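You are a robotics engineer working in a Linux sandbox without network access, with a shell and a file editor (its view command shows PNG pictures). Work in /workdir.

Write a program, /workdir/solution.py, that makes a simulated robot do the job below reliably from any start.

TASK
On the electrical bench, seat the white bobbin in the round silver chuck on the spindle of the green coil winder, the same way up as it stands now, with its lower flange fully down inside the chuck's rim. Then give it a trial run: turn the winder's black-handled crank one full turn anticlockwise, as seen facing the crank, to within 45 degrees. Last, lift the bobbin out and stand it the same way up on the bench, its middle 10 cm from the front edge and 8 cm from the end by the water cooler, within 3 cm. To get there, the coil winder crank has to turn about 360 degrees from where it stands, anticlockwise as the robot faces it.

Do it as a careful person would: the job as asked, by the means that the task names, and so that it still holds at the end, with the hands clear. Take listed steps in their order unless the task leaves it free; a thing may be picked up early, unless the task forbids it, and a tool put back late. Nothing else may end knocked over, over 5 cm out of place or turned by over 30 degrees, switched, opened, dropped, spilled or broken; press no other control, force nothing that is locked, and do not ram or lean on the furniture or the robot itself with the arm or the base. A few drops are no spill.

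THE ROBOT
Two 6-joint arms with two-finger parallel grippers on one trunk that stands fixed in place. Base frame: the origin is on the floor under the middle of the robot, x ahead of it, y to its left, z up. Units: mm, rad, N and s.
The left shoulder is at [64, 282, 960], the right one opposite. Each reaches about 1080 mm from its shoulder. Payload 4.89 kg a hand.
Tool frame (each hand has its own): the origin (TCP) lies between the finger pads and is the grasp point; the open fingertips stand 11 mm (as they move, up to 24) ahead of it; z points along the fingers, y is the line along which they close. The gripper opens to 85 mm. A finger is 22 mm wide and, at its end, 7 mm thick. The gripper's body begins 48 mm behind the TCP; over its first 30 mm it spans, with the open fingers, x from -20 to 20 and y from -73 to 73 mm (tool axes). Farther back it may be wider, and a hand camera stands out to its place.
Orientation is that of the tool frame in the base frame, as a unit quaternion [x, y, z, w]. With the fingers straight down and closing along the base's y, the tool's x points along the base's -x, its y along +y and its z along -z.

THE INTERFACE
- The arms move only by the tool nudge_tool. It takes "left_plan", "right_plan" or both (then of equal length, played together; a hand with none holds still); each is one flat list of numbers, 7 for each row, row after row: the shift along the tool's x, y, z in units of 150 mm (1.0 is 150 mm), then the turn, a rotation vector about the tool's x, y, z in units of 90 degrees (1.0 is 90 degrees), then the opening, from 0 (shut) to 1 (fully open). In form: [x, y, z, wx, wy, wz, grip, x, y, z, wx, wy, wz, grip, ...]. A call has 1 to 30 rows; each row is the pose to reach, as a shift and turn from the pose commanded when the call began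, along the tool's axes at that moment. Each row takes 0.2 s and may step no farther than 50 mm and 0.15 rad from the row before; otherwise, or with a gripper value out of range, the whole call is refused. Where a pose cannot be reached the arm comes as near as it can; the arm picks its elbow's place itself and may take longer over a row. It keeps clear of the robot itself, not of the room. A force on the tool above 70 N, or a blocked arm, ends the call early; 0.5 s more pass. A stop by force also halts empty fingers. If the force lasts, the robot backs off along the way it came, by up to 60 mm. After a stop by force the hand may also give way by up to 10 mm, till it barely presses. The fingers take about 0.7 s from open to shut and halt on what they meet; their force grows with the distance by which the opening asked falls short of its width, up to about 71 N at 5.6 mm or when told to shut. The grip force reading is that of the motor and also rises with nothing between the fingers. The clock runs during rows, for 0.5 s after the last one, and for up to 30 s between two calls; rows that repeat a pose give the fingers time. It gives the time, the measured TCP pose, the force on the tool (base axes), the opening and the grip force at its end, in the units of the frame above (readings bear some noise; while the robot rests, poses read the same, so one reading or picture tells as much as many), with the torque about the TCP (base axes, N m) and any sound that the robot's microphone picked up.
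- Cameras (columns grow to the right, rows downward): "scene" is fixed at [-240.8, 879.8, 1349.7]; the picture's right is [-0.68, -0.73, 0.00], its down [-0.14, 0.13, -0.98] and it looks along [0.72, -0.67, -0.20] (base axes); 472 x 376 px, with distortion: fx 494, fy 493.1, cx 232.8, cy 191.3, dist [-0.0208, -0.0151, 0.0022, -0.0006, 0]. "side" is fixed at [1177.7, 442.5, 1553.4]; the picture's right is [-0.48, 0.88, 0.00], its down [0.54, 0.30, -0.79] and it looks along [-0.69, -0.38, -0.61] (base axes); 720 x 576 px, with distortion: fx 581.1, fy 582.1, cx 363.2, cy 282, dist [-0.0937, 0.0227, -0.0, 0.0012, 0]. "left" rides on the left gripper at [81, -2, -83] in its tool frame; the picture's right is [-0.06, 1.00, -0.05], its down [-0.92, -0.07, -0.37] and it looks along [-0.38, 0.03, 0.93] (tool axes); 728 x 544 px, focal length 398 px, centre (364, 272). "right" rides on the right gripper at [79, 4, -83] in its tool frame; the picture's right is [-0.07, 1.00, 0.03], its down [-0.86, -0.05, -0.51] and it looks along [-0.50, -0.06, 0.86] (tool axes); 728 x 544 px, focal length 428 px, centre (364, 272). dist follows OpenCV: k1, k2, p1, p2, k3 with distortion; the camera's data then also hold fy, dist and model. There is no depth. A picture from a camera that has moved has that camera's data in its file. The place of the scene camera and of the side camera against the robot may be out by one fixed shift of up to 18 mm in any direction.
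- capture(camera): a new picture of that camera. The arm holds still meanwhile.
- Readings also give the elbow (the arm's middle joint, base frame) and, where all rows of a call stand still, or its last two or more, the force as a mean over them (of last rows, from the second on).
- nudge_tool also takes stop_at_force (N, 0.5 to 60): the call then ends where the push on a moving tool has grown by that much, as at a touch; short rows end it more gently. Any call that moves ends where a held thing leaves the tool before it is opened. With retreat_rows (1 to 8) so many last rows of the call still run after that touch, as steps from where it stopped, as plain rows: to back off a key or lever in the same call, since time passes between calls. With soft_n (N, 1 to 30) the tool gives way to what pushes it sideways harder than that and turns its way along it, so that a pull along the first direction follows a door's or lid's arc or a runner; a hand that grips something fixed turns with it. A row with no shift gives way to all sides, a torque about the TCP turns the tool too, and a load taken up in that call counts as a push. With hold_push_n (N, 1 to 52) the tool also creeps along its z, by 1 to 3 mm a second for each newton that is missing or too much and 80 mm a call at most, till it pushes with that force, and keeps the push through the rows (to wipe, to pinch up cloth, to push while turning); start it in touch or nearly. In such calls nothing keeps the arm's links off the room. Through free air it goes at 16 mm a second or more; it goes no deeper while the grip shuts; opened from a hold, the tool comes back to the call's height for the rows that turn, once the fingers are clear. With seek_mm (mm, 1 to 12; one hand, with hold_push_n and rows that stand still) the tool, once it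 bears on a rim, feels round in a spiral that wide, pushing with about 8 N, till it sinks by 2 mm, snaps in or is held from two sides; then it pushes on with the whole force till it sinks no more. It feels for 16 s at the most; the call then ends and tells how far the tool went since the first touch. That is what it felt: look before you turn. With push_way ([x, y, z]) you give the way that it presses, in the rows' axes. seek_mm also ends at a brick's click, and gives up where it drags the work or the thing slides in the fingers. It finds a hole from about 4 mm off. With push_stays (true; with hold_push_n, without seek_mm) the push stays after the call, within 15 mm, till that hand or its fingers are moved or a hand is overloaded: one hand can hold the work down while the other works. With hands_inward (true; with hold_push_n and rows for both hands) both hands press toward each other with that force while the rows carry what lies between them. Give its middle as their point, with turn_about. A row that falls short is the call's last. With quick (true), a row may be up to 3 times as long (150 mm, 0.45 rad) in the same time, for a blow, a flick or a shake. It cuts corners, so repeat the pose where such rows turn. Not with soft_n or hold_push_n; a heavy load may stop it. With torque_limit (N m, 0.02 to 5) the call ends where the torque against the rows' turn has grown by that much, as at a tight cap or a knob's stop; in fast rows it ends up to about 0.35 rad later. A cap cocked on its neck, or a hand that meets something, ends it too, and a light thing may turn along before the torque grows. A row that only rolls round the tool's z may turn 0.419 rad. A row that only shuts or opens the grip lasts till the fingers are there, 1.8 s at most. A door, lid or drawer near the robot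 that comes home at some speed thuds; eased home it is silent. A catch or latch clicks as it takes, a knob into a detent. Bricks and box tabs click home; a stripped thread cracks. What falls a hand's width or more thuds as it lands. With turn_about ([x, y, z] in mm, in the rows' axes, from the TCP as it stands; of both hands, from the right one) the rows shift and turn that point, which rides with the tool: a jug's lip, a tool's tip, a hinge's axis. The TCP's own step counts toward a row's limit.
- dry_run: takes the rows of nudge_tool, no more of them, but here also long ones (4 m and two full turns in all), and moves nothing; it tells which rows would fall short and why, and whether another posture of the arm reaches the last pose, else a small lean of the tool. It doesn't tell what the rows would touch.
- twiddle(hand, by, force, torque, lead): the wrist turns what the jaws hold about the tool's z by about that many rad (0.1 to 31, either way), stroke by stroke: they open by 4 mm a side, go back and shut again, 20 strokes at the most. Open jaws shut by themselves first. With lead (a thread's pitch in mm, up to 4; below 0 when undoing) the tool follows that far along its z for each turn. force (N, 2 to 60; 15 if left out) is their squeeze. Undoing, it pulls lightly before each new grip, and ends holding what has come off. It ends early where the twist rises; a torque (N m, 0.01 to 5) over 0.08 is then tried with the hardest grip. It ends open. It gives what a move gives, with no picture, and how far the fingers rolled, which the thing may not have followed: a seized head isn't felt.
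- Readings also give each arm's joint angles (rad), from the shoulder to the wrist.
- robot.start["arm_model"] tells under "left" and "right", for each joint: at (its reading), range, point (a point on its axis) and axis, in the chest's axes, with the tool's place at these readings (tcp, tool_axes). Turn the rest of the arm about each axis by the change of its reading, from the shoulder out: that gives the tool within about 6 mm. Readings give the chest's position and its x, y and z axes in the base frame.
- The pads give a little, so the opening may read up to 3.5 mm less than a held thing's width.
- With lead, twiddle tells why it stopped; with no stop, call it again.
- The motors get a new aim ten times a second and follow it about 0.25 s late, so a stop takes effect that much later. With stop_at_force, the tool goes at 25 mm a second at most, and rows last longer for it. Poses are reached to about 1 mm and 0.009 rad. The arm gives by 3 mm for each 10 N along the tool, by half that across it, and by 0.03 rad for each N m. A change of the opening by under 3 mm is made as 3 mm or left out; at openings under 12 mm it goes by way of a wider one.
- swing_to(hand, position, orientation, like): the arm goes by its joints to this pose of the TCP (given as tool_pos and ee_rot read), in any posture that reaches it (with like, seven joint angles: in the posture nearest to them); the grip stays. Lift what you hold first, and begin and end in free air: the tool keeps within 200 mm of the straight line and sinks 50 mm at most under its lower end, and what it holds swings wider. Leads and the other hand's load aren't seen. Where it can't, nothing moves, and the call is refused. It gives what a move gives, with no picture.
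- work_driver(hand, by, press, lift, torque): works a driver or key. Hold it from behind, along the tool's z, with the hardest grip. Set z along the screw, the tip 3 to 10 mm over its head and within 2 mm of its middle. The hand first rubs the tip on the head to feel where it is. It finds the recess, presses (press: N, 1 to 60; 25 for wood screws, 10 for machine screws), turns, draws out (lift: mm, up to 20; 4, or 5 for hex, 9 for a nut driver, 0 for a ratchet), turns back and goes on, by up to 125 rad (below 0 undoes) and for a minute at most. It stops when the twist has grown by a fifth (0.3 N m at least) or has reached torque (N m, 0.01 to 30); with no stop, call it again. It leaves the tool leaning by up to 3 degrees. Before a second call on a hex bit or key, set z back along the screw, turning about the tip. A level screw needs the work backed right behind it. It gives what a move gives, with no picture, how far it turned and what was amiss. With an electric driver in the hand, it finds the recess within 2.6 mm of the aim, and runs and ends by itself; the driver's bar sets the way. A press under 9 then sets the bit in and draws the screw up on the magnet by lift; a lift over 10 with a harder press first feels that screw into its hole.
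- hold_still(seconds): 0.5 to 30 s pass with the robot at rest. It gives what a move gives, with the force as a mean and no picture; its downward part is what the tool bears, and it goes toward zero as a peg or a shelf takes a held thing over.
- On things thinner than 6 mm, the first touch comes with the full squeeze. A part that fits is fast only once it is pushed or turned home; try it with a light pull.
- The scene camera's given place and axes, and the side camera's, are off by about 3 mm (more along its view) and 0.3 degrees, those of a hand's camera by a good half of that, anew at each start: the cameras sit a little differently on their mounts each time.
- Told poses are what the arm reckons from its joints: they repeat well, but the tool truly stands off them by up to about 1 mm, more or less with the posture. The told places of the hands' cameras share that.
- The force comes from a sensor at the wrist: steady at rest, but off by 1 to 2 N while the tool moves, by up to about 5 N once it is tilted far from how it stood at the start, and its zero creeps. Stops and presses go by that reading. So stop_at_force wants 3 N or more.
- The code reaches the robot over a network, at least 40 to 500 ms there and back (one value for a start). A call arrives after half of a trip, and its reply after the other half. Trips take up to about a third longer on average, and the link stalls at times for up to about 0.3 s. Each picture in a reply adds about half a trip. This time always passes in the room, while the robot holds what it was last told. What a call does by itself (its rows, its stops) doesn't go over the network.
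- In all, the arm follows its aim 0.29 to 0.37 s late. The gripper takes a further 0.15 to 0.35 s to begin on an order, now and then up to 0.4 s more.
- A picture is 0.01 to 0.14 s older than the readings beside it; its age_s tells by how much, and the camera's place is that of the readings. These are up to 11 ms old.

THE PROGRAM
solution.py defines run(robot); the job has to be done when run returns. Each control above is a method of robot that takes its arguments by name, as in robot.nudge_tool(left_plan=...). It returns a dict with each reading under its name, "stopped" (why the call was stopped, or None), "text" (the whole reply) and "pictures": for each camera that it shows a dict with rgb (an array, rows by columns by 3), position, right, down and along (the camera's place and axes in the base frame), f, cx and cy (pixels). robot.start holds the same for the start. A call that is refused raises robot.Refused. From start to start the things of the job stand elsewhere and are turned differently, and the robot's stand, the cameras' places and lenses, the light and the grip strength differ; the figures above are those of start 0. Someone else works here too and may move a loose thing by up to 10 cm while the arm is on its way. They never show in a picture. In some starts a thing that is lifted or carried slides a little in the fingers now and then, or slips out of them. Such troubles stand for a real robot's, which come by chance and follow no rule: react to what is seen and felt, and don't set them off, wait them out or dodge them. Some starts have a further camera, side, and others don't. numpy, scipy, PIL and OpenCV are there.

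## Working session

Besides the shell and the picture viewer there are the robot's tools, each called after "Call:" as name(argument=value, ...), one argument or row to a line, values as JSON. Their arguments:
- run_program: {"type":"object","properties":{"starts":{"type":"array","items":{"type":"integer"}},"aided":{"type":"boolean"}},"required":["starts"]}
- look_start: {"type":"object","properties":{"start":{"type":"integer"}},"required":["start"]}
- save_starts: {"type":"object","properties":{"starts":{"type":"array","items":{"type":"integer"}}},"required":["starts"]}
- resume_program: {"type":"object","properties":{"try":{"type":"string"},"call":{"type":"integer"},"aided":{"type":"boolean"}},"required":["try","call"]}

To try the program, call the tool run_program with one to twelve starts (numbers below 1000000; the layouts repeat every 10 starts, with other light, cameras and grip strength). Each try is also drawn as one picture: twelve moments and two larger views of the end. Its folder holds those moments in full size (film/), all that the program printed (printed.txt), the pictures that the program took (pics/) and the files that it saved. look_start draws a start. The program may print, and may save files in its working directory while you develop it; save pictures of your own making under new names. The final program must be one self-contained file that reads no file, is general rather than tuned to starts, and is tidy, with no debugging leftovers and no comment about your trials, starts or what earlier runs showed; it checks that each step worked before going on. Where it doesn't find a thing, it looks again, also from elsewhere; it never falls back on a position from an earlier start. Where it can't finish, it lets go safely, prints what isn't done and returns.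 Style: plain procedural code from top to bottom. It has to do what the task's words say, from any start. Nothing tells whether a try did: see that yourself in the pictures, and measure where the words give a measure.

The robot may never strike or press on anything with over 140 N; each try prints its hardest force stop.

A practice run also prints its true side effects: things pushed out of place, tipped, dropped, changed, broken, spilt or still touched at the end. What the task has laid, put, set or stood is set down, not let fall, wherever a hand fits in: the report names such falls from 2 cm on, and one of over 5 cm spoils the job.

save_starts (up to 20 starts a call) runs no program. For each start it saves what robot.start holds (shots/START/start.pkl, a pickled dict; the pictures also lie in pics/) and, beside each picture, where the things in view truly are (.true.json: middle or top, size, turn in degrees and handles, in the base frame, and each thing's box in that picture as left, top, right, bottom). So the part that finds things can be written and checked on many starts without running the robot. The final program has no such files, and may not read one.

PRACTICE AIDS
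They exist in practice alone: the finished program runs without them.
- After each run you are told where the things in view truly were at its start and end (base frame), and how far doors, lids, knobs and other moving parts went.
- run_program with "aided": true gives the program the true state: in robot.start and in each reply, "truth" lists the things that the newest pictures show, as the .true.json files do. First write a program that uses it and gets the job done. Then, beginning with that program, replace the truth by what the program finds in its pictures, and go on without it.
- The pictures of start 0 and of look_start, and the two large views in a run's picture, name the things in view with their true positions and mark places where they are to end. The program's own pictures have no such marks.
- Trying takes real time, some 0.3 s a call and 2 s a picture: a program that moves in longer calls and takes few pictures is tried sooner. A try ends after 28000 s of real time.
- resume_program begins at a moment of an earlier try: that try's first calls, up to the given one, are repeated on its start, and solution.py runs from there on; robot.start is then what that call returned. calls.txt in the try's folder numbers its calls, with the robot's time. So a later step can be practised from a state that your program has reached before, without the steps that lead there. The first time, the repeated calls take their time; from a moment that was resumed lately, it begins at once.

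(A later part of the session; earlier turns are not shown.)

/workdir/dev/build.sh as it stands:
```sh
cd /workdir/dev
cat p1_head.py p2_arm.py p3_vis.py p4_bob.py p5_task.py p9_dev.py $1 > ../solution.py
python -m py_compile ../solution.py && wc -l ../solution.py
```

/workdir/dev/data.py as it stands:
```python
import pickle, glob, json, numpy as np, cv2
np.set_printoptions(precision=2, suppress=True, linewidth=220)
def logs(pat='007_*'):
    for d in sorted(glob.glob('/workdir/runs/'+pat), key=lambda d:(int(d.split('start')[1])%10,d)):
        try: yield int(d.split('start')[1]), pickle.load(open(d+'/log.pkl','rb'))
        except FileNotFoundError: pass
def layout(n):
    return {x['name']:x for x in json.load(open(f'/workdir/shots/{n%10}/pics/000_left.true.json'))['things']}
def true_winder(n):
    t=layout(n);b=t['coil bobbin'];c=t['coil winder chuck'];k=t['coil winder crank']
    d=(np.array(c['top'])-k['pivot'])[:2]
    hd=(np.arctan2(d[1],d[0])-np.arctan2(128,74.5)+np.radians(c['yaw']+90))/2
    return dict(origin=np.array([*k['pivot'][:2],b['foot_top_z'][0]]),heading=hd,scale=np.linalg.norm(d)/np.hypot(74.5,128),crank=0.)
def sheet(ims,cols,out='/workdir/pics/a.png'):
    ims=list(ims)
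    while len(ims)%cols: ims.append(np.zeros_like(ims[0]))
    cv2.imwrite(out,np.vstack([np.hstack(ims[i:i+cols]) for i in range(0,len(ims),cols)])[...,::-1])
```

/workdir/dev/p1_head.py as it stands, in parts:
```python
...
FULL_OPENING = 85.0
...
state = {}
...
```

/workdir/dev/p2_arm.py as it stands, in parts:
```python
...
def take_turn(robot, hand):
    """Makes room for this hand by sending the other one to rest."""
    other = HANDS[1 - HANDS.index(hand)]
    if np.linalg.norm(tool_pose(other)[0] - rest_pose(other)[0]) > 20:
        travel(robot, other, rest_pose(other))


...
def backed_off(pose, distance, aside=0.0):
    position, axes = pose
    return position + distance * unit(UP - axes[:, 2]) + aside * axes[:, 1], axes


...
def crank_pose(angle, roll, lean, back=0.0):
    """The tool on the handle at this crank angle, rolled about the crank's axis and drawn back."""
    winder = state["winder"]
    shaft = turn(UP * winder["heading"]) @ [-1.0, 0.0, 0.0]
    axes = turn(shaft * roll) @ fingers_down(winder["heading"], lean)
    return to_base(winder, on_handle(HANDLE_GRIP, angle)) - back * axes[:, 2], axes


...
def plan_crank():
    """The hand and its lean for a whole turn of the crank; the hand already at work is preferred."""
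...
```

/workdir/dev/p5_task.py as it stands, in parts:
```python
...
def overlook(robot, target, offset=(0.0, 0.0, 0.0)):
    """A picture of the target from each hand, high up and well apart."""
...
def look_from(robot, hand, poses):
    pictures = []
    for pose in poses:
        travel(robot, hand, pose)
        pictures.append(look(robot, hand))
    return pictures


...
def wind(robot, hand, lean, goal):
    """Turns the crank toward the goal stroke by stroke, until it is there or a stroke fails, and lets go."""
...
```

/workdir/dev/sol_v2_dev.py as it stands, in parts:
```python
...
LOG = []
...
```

```bash
cd /workdir/dev && cat p5_task.py
```

```text
# ---------------------------------------------------------------- looking round

def overlook(robot, target, offset=(0.0, 0.0, 0.0)):
    """A picture of the target from each hand, high up and well apart."""
    for hand in sorted(HANDS, key=lambda name: tool_pose(name)[0][2]):
        eye = state["lookout"] + offset + [0.0, 220.0 if hand == "left" else -220.0, 0.0]
        state["opening"][hand] = FULL_OPENING
        travel(robot, hand, gazing_pose(hand, eye, target))
    return [look(robot, hand) for hand in HANDS]


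def look_from(robot, hand, poses):
    pictures = []
    for pose in poses:
        travel(robot, hand, pose)
        pictures.append(look(robot, hand))
    return pictures


def find_bobbin(robot, pictures):
    """Searches these pictures for the bobbin, and then new ones from elsewhere."""
    views = [([-80, 80, 0], (0, 0, 0)), ([0, 330, 0], (80, 90, 30)), ([0, -60, 0], (80, -90, 30)),
             ([120, 120, 0], (200, 0, 30))]
    while True:
        bobbin = next(filter(None, map(spot_bobbin, pictures)), None)
        if bobbin:
            state["bobbin"] = bobbin
            return
        if not views:
            raise RuntimeError("the bobbin is not standing anywhere in sight")
        target, offset = views.pop(0)
        pictures = overlook(robot, to_base(state["winder"], target), offset)


def survey(robot):
    """Finds the winder and its crank, the bench's corner, the bobbin, and what else stands about."""
    winder = None
    for ahead, aside, offset in ((320, 0, (0, 0, 0)), (420, 0, (90, 0, 0)), (320, -220, (40, -80, 30)),
                                 (320, 220, (40, 80, 30)), (200, 0, (0, 0, 50)), (480, 0, (180, 0, 0))):
        target = to_base(winder, [-20, 50, 50]) if winder else state["lookout"] + [ahead, aside, -470]
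        pictures = overlook(robot, target, offset)
        winder = spot_winder(pictures)
        if winder:
            crank, corner = spot_crank(pictures, winder), spot_corner(pictures, winder)
            if crank is not None and corner is not None:
                break
    else:
        raise RuntimeError("the coil winder, its crank or the bench's corner was not found")
    clutter = np.vstack([spot_clutter(pictures, winder, corner), [1e4, 1e4]])
    state.update(winder=dict(winder, crank=crank), corner=corner, clutter=spatial.cKDTree(clutter), sized=False,
                 radius=BOBBIN_RADIUS * winder["scale"], height=BOBBIN_HEIGHT * winder["scale"])
    find_bobbin(robot, pictures)
    feet = np.linspace(state["bobbin"]["foot"], state["bobbin"]["foot"] + UP * state["height"], 4)
    hidden = np.vstack([on_level(picture, feet - picture["eye"], winder["origin"][2]) for picture in pictures])
    apart = spatial.cKDTree(hidden[:, :2]).query(clutter)[0] > state["radius"] + 8
    state["clutter"] = spatial.cKDTree(clutter[apart])


def measure_bobbin(robot, hand, axes):
    """Measures the bobbin from two close views. False if it is no longer near where it was last seen."""
    known = state["bobbin"]
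    pictures = look_from(robot, hand, viewing_poses(grip_pose(known["foot"], axes)))
    spread = (8, 6, 0.15, 0.05, 0.3) if state["sized"] else (8, 6, 0.15, 2, 2)
    bobbin, share = max((fit_bobbin(pictures, guess, spread) for guess in (known, spot_bobbin(pictures[-1])) if guess),
                        key=lambda fit: fit[1])
    note('confirm', bobbin, share, bobbin["foot"] - known["foot"])
    if share < 0.7:
        return False
    state.update(bobbin=bobbin)
    if not state["sized"]:
        state.update(radius=bobbin["radius"], height=bobbin["height"], sized=True)
    return np.linalg.norm((bobbin["foot"] - known["foot"])[:2]) < 14


def still_there(picture):
    bobbin, share = fit_bobbin([picture], state["bobbin"], (3, 2, 0.02, 0.05, 1), (8, 5, 3))
    note('still', bobbin, share, bobbin["foot"] - state["bobbin"]["foot"])
    return share > 0.55 and np.linalg.norm(bobbin["foot"] - state["bobbin"]["foot"]) < 4


def measure_chuck(robot, hand, axes):
    """The middle of the chuck's floor as this hand's camera has it. The winder's place is set by it."""
    winder = state["winder"]
    for rise in (0, 25):
        grip = grip_pose(to_base(winder, CHUCK) + UP * rise, axes)
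        chuck = spot_chuck(look_from(robot, hand, viewing_poses(grip) + [backed_off(grip, 22)]))
        if chuck is not None:
            winder["origin"] = winder["origin"] + 0.7 * (chuck - to_base(winder, CHUCK))
            return chuck
    raise RuntimeError("the chuck's rim could not be made out")


# ---------------------------------------------------------------- handling the bobbin

def holding(hand):
    return state[hand + "_gripper_force"] > 2 and abs(state[hand + "_gripper_width"] - 2 * state["radius"]) < 6


def let_go(robot, hand):
    """Opens the fingers where they are and draws the hand back."""
    set_opening(robot, hand, round_bobbin())
    state["carrier"] = None
    move(robot, hand, [backed_off(tool_pose(hand), 70)], 15)


def pick_up(robot, hand, axes):
    """Closes in on the bobbin, checking at each stage that it is still there, and grips its upper flange."""
    if not measure_bobbin(robot, hand, axes):
        return False
    bobbin = state["bobbin"]
    grip = grip_pose(bobbin["foot"], axes, bobbin["axis"])
    if not still_there(*look_from(robot, hand, [backed_off(grip, 35)])):
        return False
    if move(robot, hand, [grip], 10, stop_at_force=10) or not still_there(look(robot, hand)):
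        return False
    for squeeze in (4.0, 7.5, 11.0):
        set_opening(robot, hand, 2 * state["radius"] - squeeze)
        if state[hand + "_gripper_force"] > GRIP_FORCE:
            break
    position, now = tool_pose(hand)
    state.update(carrier=hand, in_hand=(now.T @ (bobbin["foot"] - position), now.T @ bobbin["axis"]))
    note('grip', state[hand + "_gripper_width"], state[hand + "_gripper_force"])
    return holding(hand)


def measure_held(robot, hand):
    """Sees how the bobbin sits in the fingers now, as it may have slid. False if it is not there."""
    position, axes = tool_pose(hand)
    foot, axis = state["in_hand"]
    picture = look(robot, hand)
    guesses = [{"foot": position + axes @ (foot + [across, 0, along]), "axis": axes @ axis}
               for along in (0, 12) for across in (0, 12, -12)]
    bobbin, share = max((fit_bobbin([picture], guess, (6, 6, 0.15, 0.05, 1)) for guess in guesses),
                        key=lambda fit: fit[1])
    note('held', bobbin, share, bobbin["foot"] - guesses[0]["foot"])
    state["bobbin"] = bobbin if share > 0.55 else guesses[0]
    state["in_hand"] = axes.T @ (state["bobbin"]["foot"] - position), axes.T @ state["bobbin"]["axis"]
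    return holding(hand)


def held_pose(foot, axes):
    """The tool pose near these axes in which the held bobbin is upright on this foot."""
    axes = turn_between(axes @ state["in_hand"][1], UP) @ axes
    return foot - axes @ state["in_hand"][0], axes


def carry(robot, hand, target, axes):
    """Carries the bobbin to just over the target. False if it is lost."""
    stopped = move(robot, hand, carry_path((hand, tool_pose(hand)[1], axes), target, held_pose)[0], 20)
    note('carry', stopped)
    if stopped and holding(hand):
        raise RuntimeError(f"the carried bobbin was held up ({stopped})")
    return not stopped


def lower(robot, hand, pose, depth):
    """Lowers the tool through this pose, and so much farther, until what it holds touches down."""
    return move(robot, hand, [pose, (pose[0] - UP * depth, pose[1])], 2, stop_at_force=5)


def set_down(robot, hand, target, axes):
    """Lines the bobbin up over the target by sight and lowers it until it touches. False if it is lost."""
    for _ in range(4):
        if not measure_held(robot, hand):
            return False
        pose = held_pose(target + UP * HOVER, axes)
        if np.linalg.norm(pose[0] - tool_pose(hand)[0]) < 2 and tilt_of(state["bobbin"]) < LEVEL:
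            break
        move(robot, hand, [pose], 10)
    stopped = lower(robot, hand, pose, HOVER + 22)
    note('down', stopped, tool_pose(hand)[0] - pose[0] + UP * HOVER, state[hand + "_ft_force"])
    state["bobbin"] = {"foot": target, "axis": UP}
    if holding(hand) and not stopped:
        raise RuntimeError("the bobbin did not touch down where it should")
    return holding(hand)


def put_bobbin(robot, plan, target):
    """One attempt to bring the bobbin to a place. Afterwards it is looked at again, wherever it is."""
    hand, here, there = plan
    placed = pick_up(robot, hand, here) and carry(robot, hand, target, there) and set_down(robot, hand, target, there)
    let_go(robot, hand)
    if placed and measure_bobbin(robot, hand, there):
        return True
    find_bobbin(robot, [look(robot, hand)])
    return False


def start_carry(robot, target):
    plan = plan_carry(target)
    take_turn(robot, plan[0])
    state["opening"][plan[0]] = round_bobbin()
    return plan


# ---------------------------------------------------------------- working the crank

def held_angle(hand, near):
    """The crank's angle, from where the handle's circle passes midway between the shut fingers."""
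    position, axes = tool_pose(hand)
    angles = near + np.radians(np.arange(-32, 20, 0.5))
    handles = to_base(state["winder"], [on_handle(HANDLE_GRIP, angle) for angle in angles])
    return angles[np.argmin(np.abs((handles - position) @ axes[:, 1]))]


def push_crank(robot, hand, lean, stroke):
    """Takes the gripped handle to the stroke's end, then eases off. False if it would not go.

    The arm gives under load, so it aims ahead of the handle by as much as the handle has lagged.
    """
    winder, (end, upright, back) = state["winder"], stroke
    aim, sent = tool_pose(hand), winder["crank"]
    for _ in range(8):
        angles = np.linspace(sent, min(sent + np.radians(31), end), 6)
        path, sent = [], angles[-1]
        for angle in angles:
            position, axes = crank_pose(angle, angle - upright, lean, back)
            way = turn(UP * winder["heading"]) @ [0.0, np.cos(angle), -np.sin(angle)]
            path.append((position + state["lead"] * way, axes))
        stopped = move(robot, hand, path, 10, aim)
        aim = tool_pose(hand) if stopped else path[-1]
        winder["crank"] = held_angle(hand, sent)
        note('push', np.degrees([sent, winder["crank"]]), state["lead"], state[hand + "_ft_force"], state[hand + "_gripper_width"], stopped)
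        lag = (sent - winder["crank"]) * CRANK_RADIUS * winder["scale"]
        state["lead"] = np.clip(state["lead"] + 0.8 * lag, 0, LONGEST_LEAD)
        if stopped or end - winder["crank"] < np.radians(4) or not on_crank(hand):
            break
    move(robot, hand, [tool_pose(hand)], 10, aim)
    return not stopped and on_crank(hand) and end - winder["crank"] < np.radians(11)


def on_crank(hand):
    return abs(state[hand + "_gripper_width"] - 2 * HANDLE_RADIUS * state["winder"]["scale"]) < 7


def wind(robot, hand, lean, goal):
    """Turns the crank toward the goal stroke by stroke, until it is there or a stroke fails, and lets go."""
    winder, roll = state["winder"], None
    while goal - winder["crank"] > np.radians(11):
        angle = winder["crank"]
        end, upright, back = stroke_from(angle)
        path = [crank_pose(angle, angle - upright, lean, back)]
        if roll is None:
            state["opening"][hand] = 2 * HANDLE_RADIUS * winder["scale"] + FINGER_ROOM
            travel(robot, hand, crank_pose(angle, angle - upright, lean, 50))
            stopped = move(robot, hand, path, 15, stop_at_force=15)
        else:
            stopped = move(robot, hand, [crank_pose(angle, r, lean, 9) for r in np.linspace(roll, angle - upright, 18)] + path)
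        if stopped:
            break
        set_opening(robot, hand, 0)
        pushed = on_crank(hand) and push_crank(robot, hand, lean, (min(end, goal), upright, back))
        roll = min(end, goal) - upright
        set_opening(robot, hand, 2 * HANDLE_RADIUS * winder["scale"] + 13)
        if not pushed:
            break
    position, axes = tool_pose(hand)
    move(robot, hand, [(position - 55 * axes[:, 2], axes)], 15)


def check_crank(robot, hand, lean):
    """Sets the crank's angle by sight; its whole turns are counted from where the hand has taken it."""
    winder = state["winder"]
    state["opening"][hand] = FULL_OPENING
    for roll in (0.3, -0.3, 0.0):
        angle = spot_crank(look_from(robot, hand, [backed_off(crank_pose(0.0, roll, lean), 95)]), winder)
        if angle is not None:
            winder["crank"] += (angle - winder["crank"] + np.pi) % (2 * np.pi) - np.pi
            return
    raise RuntimeError("the crank's handle could not be made out")


# ---------------------------------------------------------------- the job

def seat_bobbin(robot):
    chuck = plan = None
    for _ in range(ATTEMPTS):
        if chuck is None or np.linalg.norm(state["bobbin"]["foot"] - chuck) > 70:
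            plan = start_carry(robot, to_base(state["winder"], CHUCK))
            chuck = measure_chuck(robot, plan[0], plan[2])
        else:
            plan = (plan[0], plan[2], plan[2])
            take_turn(robot, plan[0])
        if put_bobbin(robot, plan, chuck):
            bobbin = state["bobbin"]
            off = bobbin["foot"] - chuck
            note('seated', off, np.degrees(tilt_of(bobbin)))
            if tilt_of(bobbin) < LEVEL and np.hypot(*off[:2]) < 6 and off[2] < 5.5:
                return
            # A bobbin that has caught on the rim leans toward the chuck's true middle.
            chuck = chuck + 1.5 * unit(bobbin["axis"] * [1, 1, 0])
    raise RuntimeError("the bobbin would not go down into the chuck")


def turn_crank(robot):
    """Looks at the crank and winds it on, until it stands one turn from where it stood at first."""
    winder, before = state["winder"], -np.inf
    hand, lean = plan_crank()
    take_turn(robot, hand)
    for _ in range(ATTEMPTS):
        check_crank(robot, hand, lean)
        goal = state.setdefault("crank_goal", winder["crank"] + 2 * np.pi)
        if abs(goal - winder["crank"]) < np.radians(25):
            return
        if winder["crank"] - before < np.radians(5) and state["lead"] >= LONGEST_LEAD:
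            break
        before = winder["crank"]
        wind(robot, hand, lean, goal)
    raise RuntimeError(f"the crank stands {np.degrees(abs(goal - winder['crank'])):.0f} degrees off one turn")


def stand_bobbin(robot):
    winder = state["winder"]
    place = np.array([*(state["corner"] + np.array([FROM_FRONT, FROM_END]) / winder["scale"]), 0.0])
    from_plate = (place - np.clip(place, *PLATE)) * winder["scale"]
    give_way = np.clip(state["radius"] + 12 - np.linalg.norm(from_plate), 0, 15)
    target = to_base(winder, place + unit(from_plate) * give_way / winder["scale"])
    for _ in range(ATTEMPTS):
        if put_bobbin(robot, start_carry(robot, target), target):
            off = state["bobbin"]["foot"] - to_base(winder, place)
            note('stood', off, np.degrees(tilt_of(state["bobbin"])))
            if tilt_of(state["bobbin"]) < LEVEL and np.hypot(*off[:2]) < 22:
                return
    raise RuntimeError("the bobbin could not be stood in its place")


def clear_hands(robot):
    """Sets down what is still held, and takes both hands away from the bench."""
    hand = state["carrier"]
    if hand:
        if holding(hand):
            lower(robot, hand, tool_pose(hand), tool_pose(hand)[0][2] - state["winder"]["origin"][2] - 25)
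        let_go(robot, hand)
    if "winder" in state:
        for hand in sorted(HANDS, key=lambda name: tool_pose(name)[0][2]):
            if state["opening"][hand] == 0:
                set_opening(robot, hand, 40)
            travel(robot, hand, rest_pose(hand))


def run(robot):
    state.clear()
    state.update(robot.start)
    between = (tool_pose("left")[0] + tool_pose("right")[0]) / 2
    state.update(arms={hand: measure_arm(robot.start, hand) for hand in HANDS}, carrier=None, lead=0.0,
                 opening=dict.fromkeys(HANDS, FULL_OPENING), lookout=np.array([400.0, between[1], between[2] + 190]))
    to_do = [(survey, "find the winder and the bobbin"), (seat_bobbin, "seat the bobbin in the chuck"),
             (turn_crank, "turn the crank"), (stand_bobbin, "stand the bobbin on the bench"),
             (turn_crank, "see that the crank has stayed at one turn")]
    try:
        while to_do:
            to_do[0][0](robot)
            to_do.pop(0)
    except (RuntimeError, robot.Refused) as trouble:
        print(f"Not done: {'; '.join(words for _, words in to_do)}. Reason: {trouble}")
    try:
        clear_hands(robot)
    except (RuntimeError, robot.Refused) as trouble:
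        print(f"The hands may not be clear: {trouble}")
```

```bash
cd /workdir/dev && cat p9_dev.py base.py show.py v3.py; ls ../runs | tail -20
```

```text
import pickle, time
LOG = []
def note(*a): LOG.append(dict(tag='note', what=a, clock=state.get('clock')))
_look = look
def look(robot, hand):
    import inspect
    r = robot.capture(camera=hand)
    fingers = hand_balls(hand, tool_pose(hand), state[hand + "_gripper_width"])[:-4]
    t = r.get('truth') or []; t = t['things'] if isinstance(t, dict) else t
    names = [f.function for f in inspect.stack(0)[1:5] if f.function not in ('look_from', '<listcomp>')]
    LOG.append(dict(r["pictures"][hand], tag=names[0], hand=hand, pose=tool_pose(hand), balls=fingers, width=state[hand + "_gripper_width"], truth={x['name']: x for x in t},
                    st=pickle.loads(pickle.dumps({k: state.get(k) for k in ('winder', 'corner', 'bobbin', 'clutter', 'arms', 'in_hand', 'radius', 'height', 'sized', 'lookout', 'opening', 'left_tool_pos', 'right_tool_pos', 'left_ee_rot', 'right_ee_rot')})), clock=state.get('clock')))
    return prepare(r["pictures"][hand], fingers)
_move = move
def move(robot, hand, path, stride=40.0, aim=None, **limits):
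    s = _move(robot, hand, path, stride, aim, **limits)
    LOG.append(dict(tag='move', hand=hand, path=path, stopped=s, end=tool_pose(hand), force=state[hand + '_ft_force'], width=state[hand + '_gripper_width'], clock=state['clock'], text=state['text'], joints=state[hand + '_joint angles']))
    return s
_run = run
def run(robot):
    t = time.process_time()
    try: _run(robot)
    finally:
        note('cpu', time.process_time() - t)
        pickle.dump(LOG, open('log.pkl', 'wb'))
from data import *
import time, os
for f in ('p1_head.py','p2_arm.py','p3_vis.py','p4_bob.py','p5_task.py'):
    if os.path.exists('/workdir/dev/'+f): exec(open('/workdir/dev/'+f).read())
NOTES=[]
def note(*a): NOTES.append(a)
def P(p): return prepare(p,p['balls'][:52])
from data import *
import sys
def fmt(x):
    if isinstance(x,dict): return 'foot %s tilt %s D %.1f H %.1f'%(x['foot'].round(1),np.degrees(x['axis'][:2]).round(1),2*x['radius'],x['height'])
    if isinstance(x,(float,np.floating)): return '%.2f'%x
    if isinstance(x,(list,tuple,np.ndarray)): return str(np.round(np.array(x,float),2 if np.abs(x).max()<=1 else 1))
    return str(x)[:70]
only=sys.argv[2].split(',') if len(sys.argv)>2 else None
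for n,L in logs(sys.argv[1]):
    print('==',n)
    for i,p in enumerate(L):
        if p['tag']=='note' and (not only or p['what'][0] in only): print(i,round(p['clock']),*map(fmt,p['what']))
        if only and 'move' in only and p['tag']=='move': print(i,round(p['clock']),'move',p['hand'],p['end'][0],(p['end'][0]-p['path'][-1][0]).round(1),p['force'],p['width'],p['stopped'])
        if only and 'pic' in only and 'rgb' in p: print(i,round(p['clock']),'pic',p['tag'],p['hand'],p['truth'].get('coil bobbin',{}).get('centre'),p['truth'].get('coil bobbin',{}).get('tilt'))
from base import *
ims=[]
for pat in ('018_start158','018_start152','018_start153'):
  for n,L in logs(pat):
    for i in (2,3,47 if n!=152 else 77):
        p=L[i];q=P(p);state.update([x for x in L if 'rgb' in x][-1]['st']);w=state['winder']
        X=to_base(w,on_handle(-50,0));c=project(q,X);k=400/(150*q['f']/np.linalg.norm(X-q['eye']))
        M=np.array([[k,0,200-k*c[0]],[0,k,200-k*c[1]]])
        im=cv2.warpAffine(np.ascontiguousarray(p['rgb']),M,(400,400),flags=cv2.INTER_CUBIC)
        for al,col in((-14,(0,0,255)),(-80,(255,0,0)),(-96,(255,255,0))):
            for t in np.linspace(0,6.28,20):
                x=project(q,to_base(w,on_handle(al,0)+11.4*np.array([0,np.cos(t),np.sin(t)])));cv2.circle(im,tuple(np.round(M@[*x,1]).astype(int)),1,col,-1)
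        ims.append(im)
sheet(ims,3)
017_start25
018_start130
018_start143
018_start150
018_start151
018_start152
018_start153
018_start154
018_start155
018_start156
018_start157
018_start158
018_start159
019_start158
020_start158
021_start160
021_start161
021_start163
021_start165
021_start169
```

```bash
cd /workdir/dev && python show.py 021_start160 crank push | head -80
```

```text
== 160
5 6 crank 0.00 [-0.32] 1.00
12 13 crank 0.00 [-0.05] 0.91
19 21 crank 0.00 [-1.] 0.97
26 30 crank -3.00 [-0.46] 1.00
33 38 crank 0.00 [0.81] 0.99
40 46 crank 0.00 [-0.17] 0.91
47 55 crank 0.00 [-0.43] 1.00
106 132 crank 0.00 [-2.3] 1.00
119 160 crank 27.00 [23.6] 0.95
136 204 crank 120.00 [125.3] 0.97
149 240 crank -114.00 [-116.9] 0.57
155 256 crank 6.00 [3.6] 0.65
188 302 crank 6.00 [3.2] 0.53
```

```bash
cd /workdir/dev && cat data.py; cat > v4.py <<'E'
from base import *
ims=[]
for n,L in logs('021_start*'):
    for i,p in enumerate(L):
        if p['tag']=='check_crank':
            t=p['truth'].get('coil winder crank',{}).get('now')
            print(n,i,t,L[i+1].get('what'))
            if n in (160,161,163):
                im=np.ascontiguousarray(p['rgb']).copy();cv2.putText(im,'%d %d %s'%(n,i,t),(10,30),0,1,(255,0,0),2)
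                ims.append(cv2.resize(im,None,fx=.5,fy=.5))
sheet(ims,4)
E
python v4.py
```

```text
import pickle, glob, json, numpy as np, cv2
np.set_printoptions(precision=2, suppress=True, linewidth=220)
def logs(pat='007_*'):
    for d in sorted(glob.glob('/workdir/runs/'+pat), key=lambda d:(int(d.split('start')[1])%10,d)):
        try: yield int(d.split('start')[1]), pickle.load(open(d+'/log.pkl','rb'))
        except FileNotFoundError: pass
def layout(n):
    return {x['name']:x for x in json.load(open(f'/workdir/shots/{n%10}/pics/000_left.true.json'))['things']}
def true_winder(n):
    t=layout(n);b=t['coil bobbin'];c=t['coil winder chuck'];k=t['coil winder crank']
    d=(np.array(c['top'])-k['pivot'])[:2]
    hd=(np.arctan2(d[1],d[0])-np.arctan2(128,74.5)+np.radians(c['yaw']+90))/2
    return dict(origin=np.array([*k['pivot'][:2],b['foot_top_z'][0]]),heading=hd,scale=np.linalg.norm(d)/np.hypot(74.5,128),crank=0.)
def sheet(ims,cols,out='/workdir/pics/a.png'):
    ims=list(ims)
    while len(ims)%cols: ims.append(np.zeros_like(ims[0]))
    cv2.imwrite(out,np.vstack([np.hstack(ims[i:i+cols]) for i in range(0,len(ims),cols)])[...,::-1])
160 105 0.0 ('crank', np.float64(0.0), array([-2.34]), np.float64(1.0))
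160 118 25.9 ('crank', np.float64(27.0), array([23.57]), np.float64(0.95))
160 135 122.2 ('crank', np.float64(119.99999999999999), array([125.31]), np.float64(0.975))
160 148 182.7 ('crank', np.float64(-114.00000000000001), array([-116.9]), np.float64(0.575))
160 154 182.7 ('crank', np.float64(6.000000000000001), array([3.61]), np.float64(0.65))
160 187 182.7 ('crank', np.float64(6.000000000000001), array([3.18]), np.float64(0.525))
161 105 -0.0 ('crank', np.float64(3.0000000000000004), array([-0.18]), np.float64(0.9))
161 118 32.5 ('crank', np.float64(36.0), array([32.18]), np.float64(1.0))
161 133 116.2 ('crank', np.float64(-119.99999999999999), array([-120.46]), np.float64(0.5))
161 136 116.2 ('crank', np.float64(-72.0), array([-63.82]), np.float64(0.55))
161 142 116.2 ('crank', np.float64(-119.99999999999999), array([-120.95]), np.float64(0.5))
161 145 116.2 ('crank', np.float64(-72.0), array([-62.98]), np.float64(0.55))
161 151 116.2 ('crank', np.float64(-117.0), array([-120.21]), np.float64(0.5))
161 154 116.2 ('crank', np.float64(-72.0), array([-61.75]), np.float64(0.525))
161 160 116.2 ('crank', np.float64(-117.0), array([-120.4]), np.float64(0.5))
161 163 116.2 ('crank', np.float64(-72.0), array([-62.11]), np.float64(0.55))
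161 169 116.2 ('crank', np.float64(-119.99999999999999), array([-120.59]), np.float64(0.5))
161 172 116.2 ('crank', np.float64(-75.0), array([-93.9]), np.float64(0.65))
163 105 0.0 ('crank', np.float64(0.0), array([-2.5]), np.float64(1.0))
163 116 25.2 ('crank', np.float64(24.000000000000004), array([22.52]), np.float64(0.95))
163 133 118.9 ('crank', np.float64(-114.00000000000001), array([-116.92]), np.float64(0.5675675675675675))
163 139 118.9 ('crank', np.float64(-114.00000000000001), array([-117.03]), np.float64(0.5714285714285714))
163 145 118.9 ('crank', np.float64(-111.0), array([-116.96]), np.float64(0.5714285714285714))
163 151 118.9 ('crank', np.float64(-114.00000000000001), array([-116.89]), np.float64(0.5555555555555556))
163 157 118.9 ('crank', np.float64(-114.00000000000001), array([-116.45]), np.float64(0.5714285714285714))
165 105 0.0 ('crank', np.float64(6.000000000000001), array([3.59]), np.float64(1.0))
165 120 27.1 ('crank', np.float64(29.999999999999996), array([31.42]), np.float64(1.0))
165 137 125.5 ('crank', np.float64(-119.99999999999999), array([-122.8]), np.float64(0.55))
165 143 125.5 ('crank', np.float64(-119.99999999999999), array([-122.87]), np.float64(0.525))
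165 149 125.5 ('crank', np.float64(-119.99999999999999), array([-122.87]), np.float64(0.55))
165 155 125.5 ('crank', np.float64(-119.99999999999999), array([-123.18]), np.float64(0.525))
165 161 125.5 ('crank', np.float64(-119.99999999999999), array([-123.08]), np.float64(0.525))
169 105 -0.0 ('crank', np.float64(0.0), array([-2.19]), np.float64(1.0))
169 114 27.7 ('crank', np.float64(27.0), array([26.79]), np.float64(1.0))
169 129 119.0 ('crank', np.float64(-119.99999999999999), array([-119.88]), np.float64(0.5555555555555556))
169 135 119.0 ('crank', np.float64(-117.0), array([-119.53]), np.float64(0.5405405405405406))
169 141 119.0 ('crank', np.float64(114.00000000000001), array([120.63]), np.float64(0.8))
169 154 179.7 ('crank', np.float64(6.000000000000001), array([5.44]), np.float64(0.75))
169 160 179.7 ('crank', np.float64(6.000000000000001), array([5.44]), np.float64(0.75))
```

View /workdir/pics/a.png

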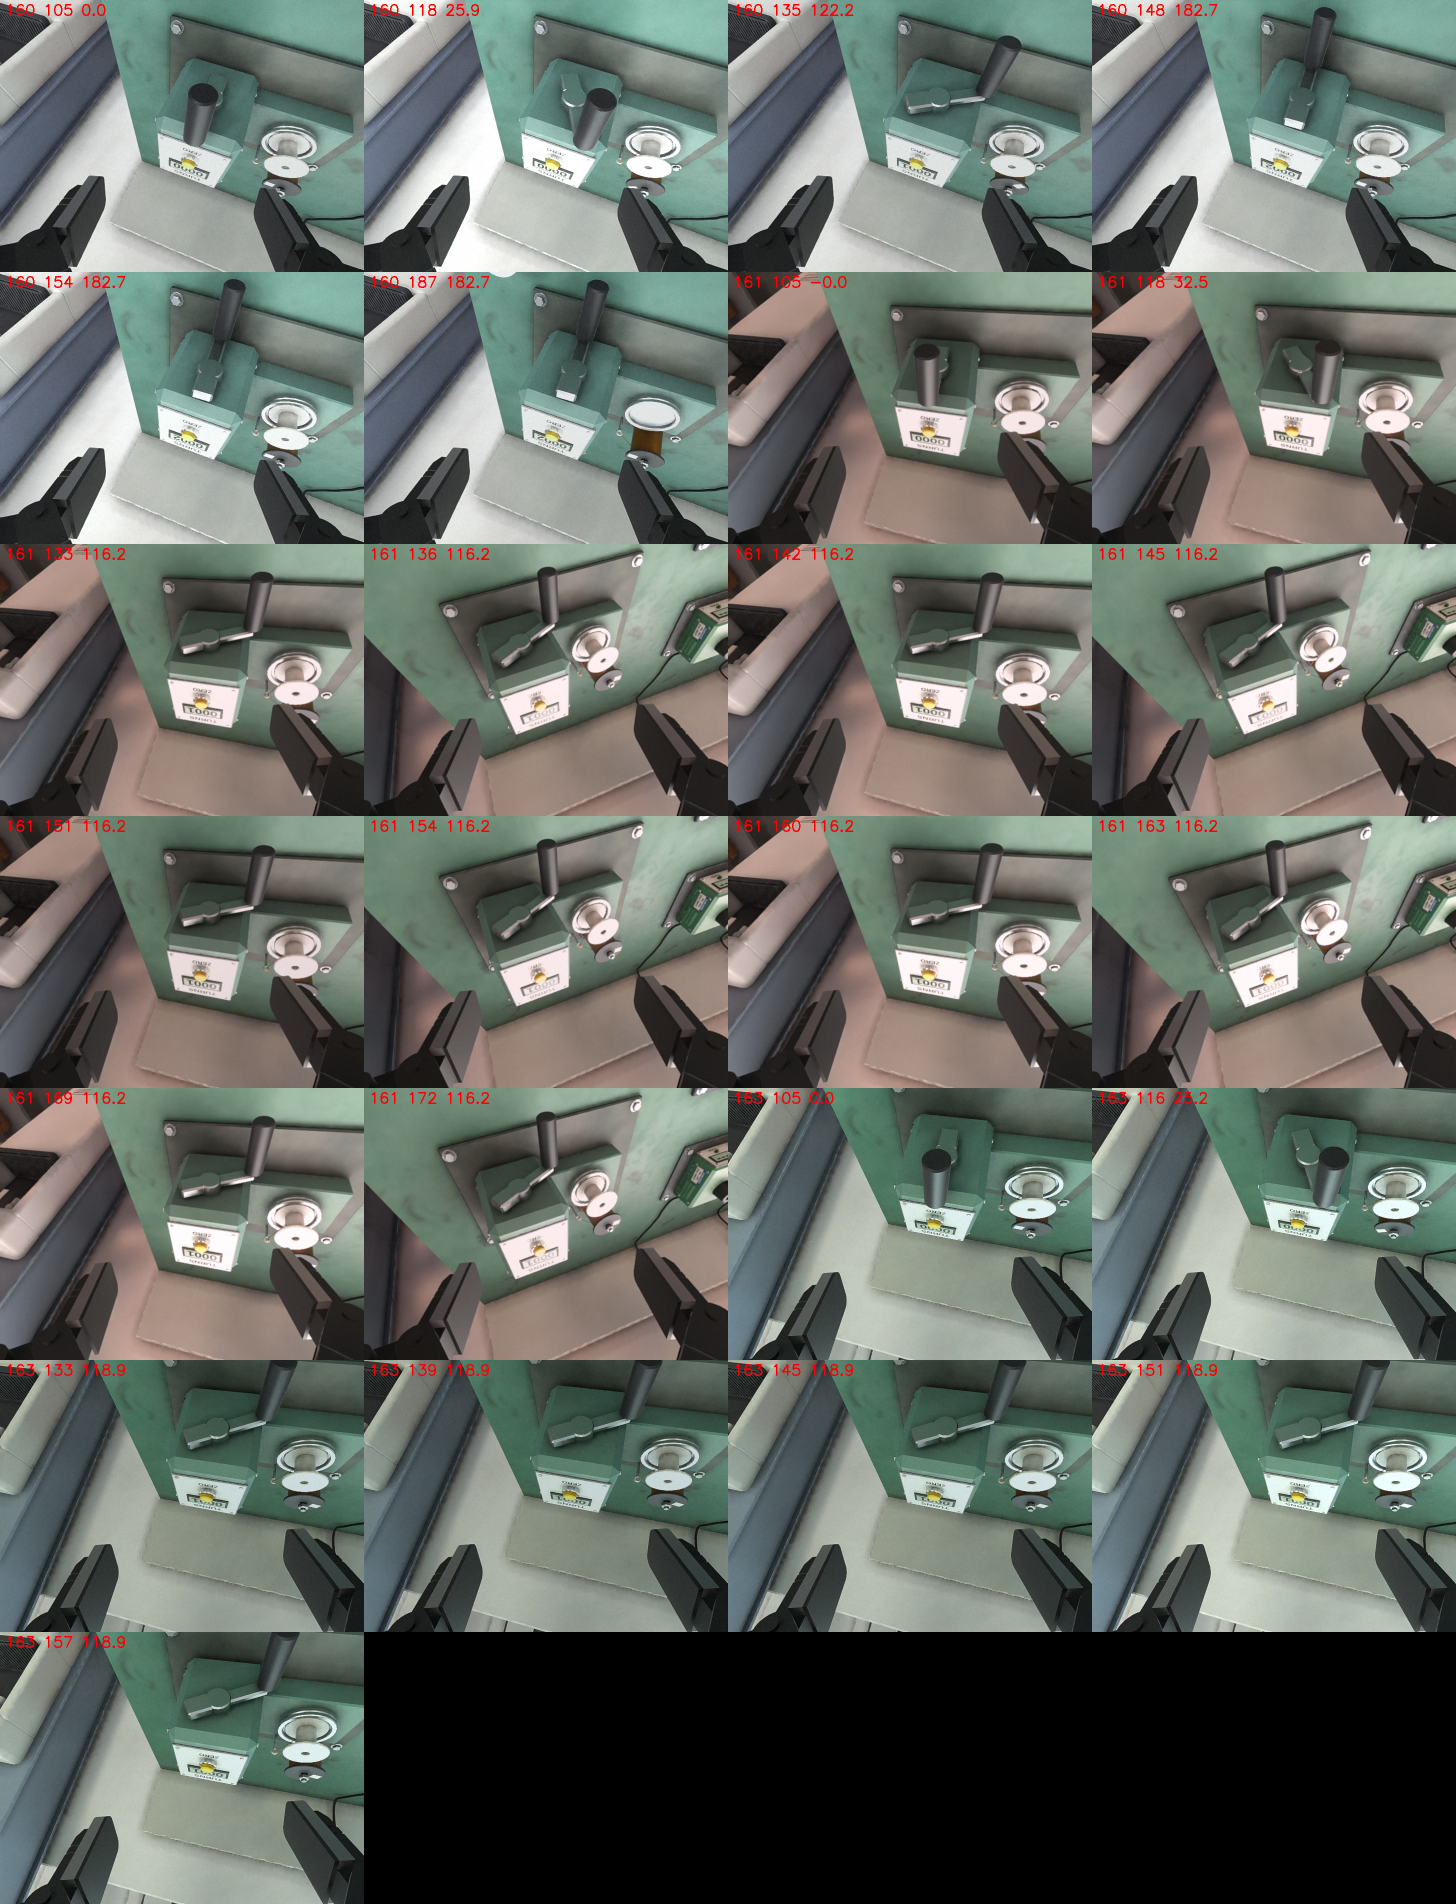

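```bash
cd /workdir/dev && cat > f2.py <<'E'

# data: pictures of the crank all round
_pc = push_crank
def push_crank(robot, hand, lean, stroke):
    _pc(robot, hand, lean, (min(state['winder']['crank'] + np.radians(STEP_DEG), stroke[0]), *stroke[1:])); return False
STEP_DEG = 33
def crank_views(robot, hand, lean):
    state["opening"][hand] = FULL_OPENING
    look_from(robot, hand, [backed_off(crank_pose(0.0, roll, np.radians(12)), 110) for roll in (0.3, -0.3)])
def crank_far(robot):
    overlook(robot, state["lookout"] + [320, 0, -470])
def turn_crank(robot):
    winder = state["winder"]
    hand, lean = plan_crank()
    for k in range(15):
        take_turn(robot, hand)
        crank_views(robot, hand, lean)
        winder['crank'] = np.radians(LOG[-1]['truth']['coil winder crank']['now'])
        print('%.0f' % np.degrees(winder['crank']), end=' ')
        if k % 2 == 1: crank_far(robot); take_turn(robot, hand)
        if winder['crank'] > np.radians(345): raise RuntimeError('enough')
        wind(robot, hand, lean, 2 * np.pi)
E
sh build.sh f2.py
```

```text
1143 ../solution.py
```

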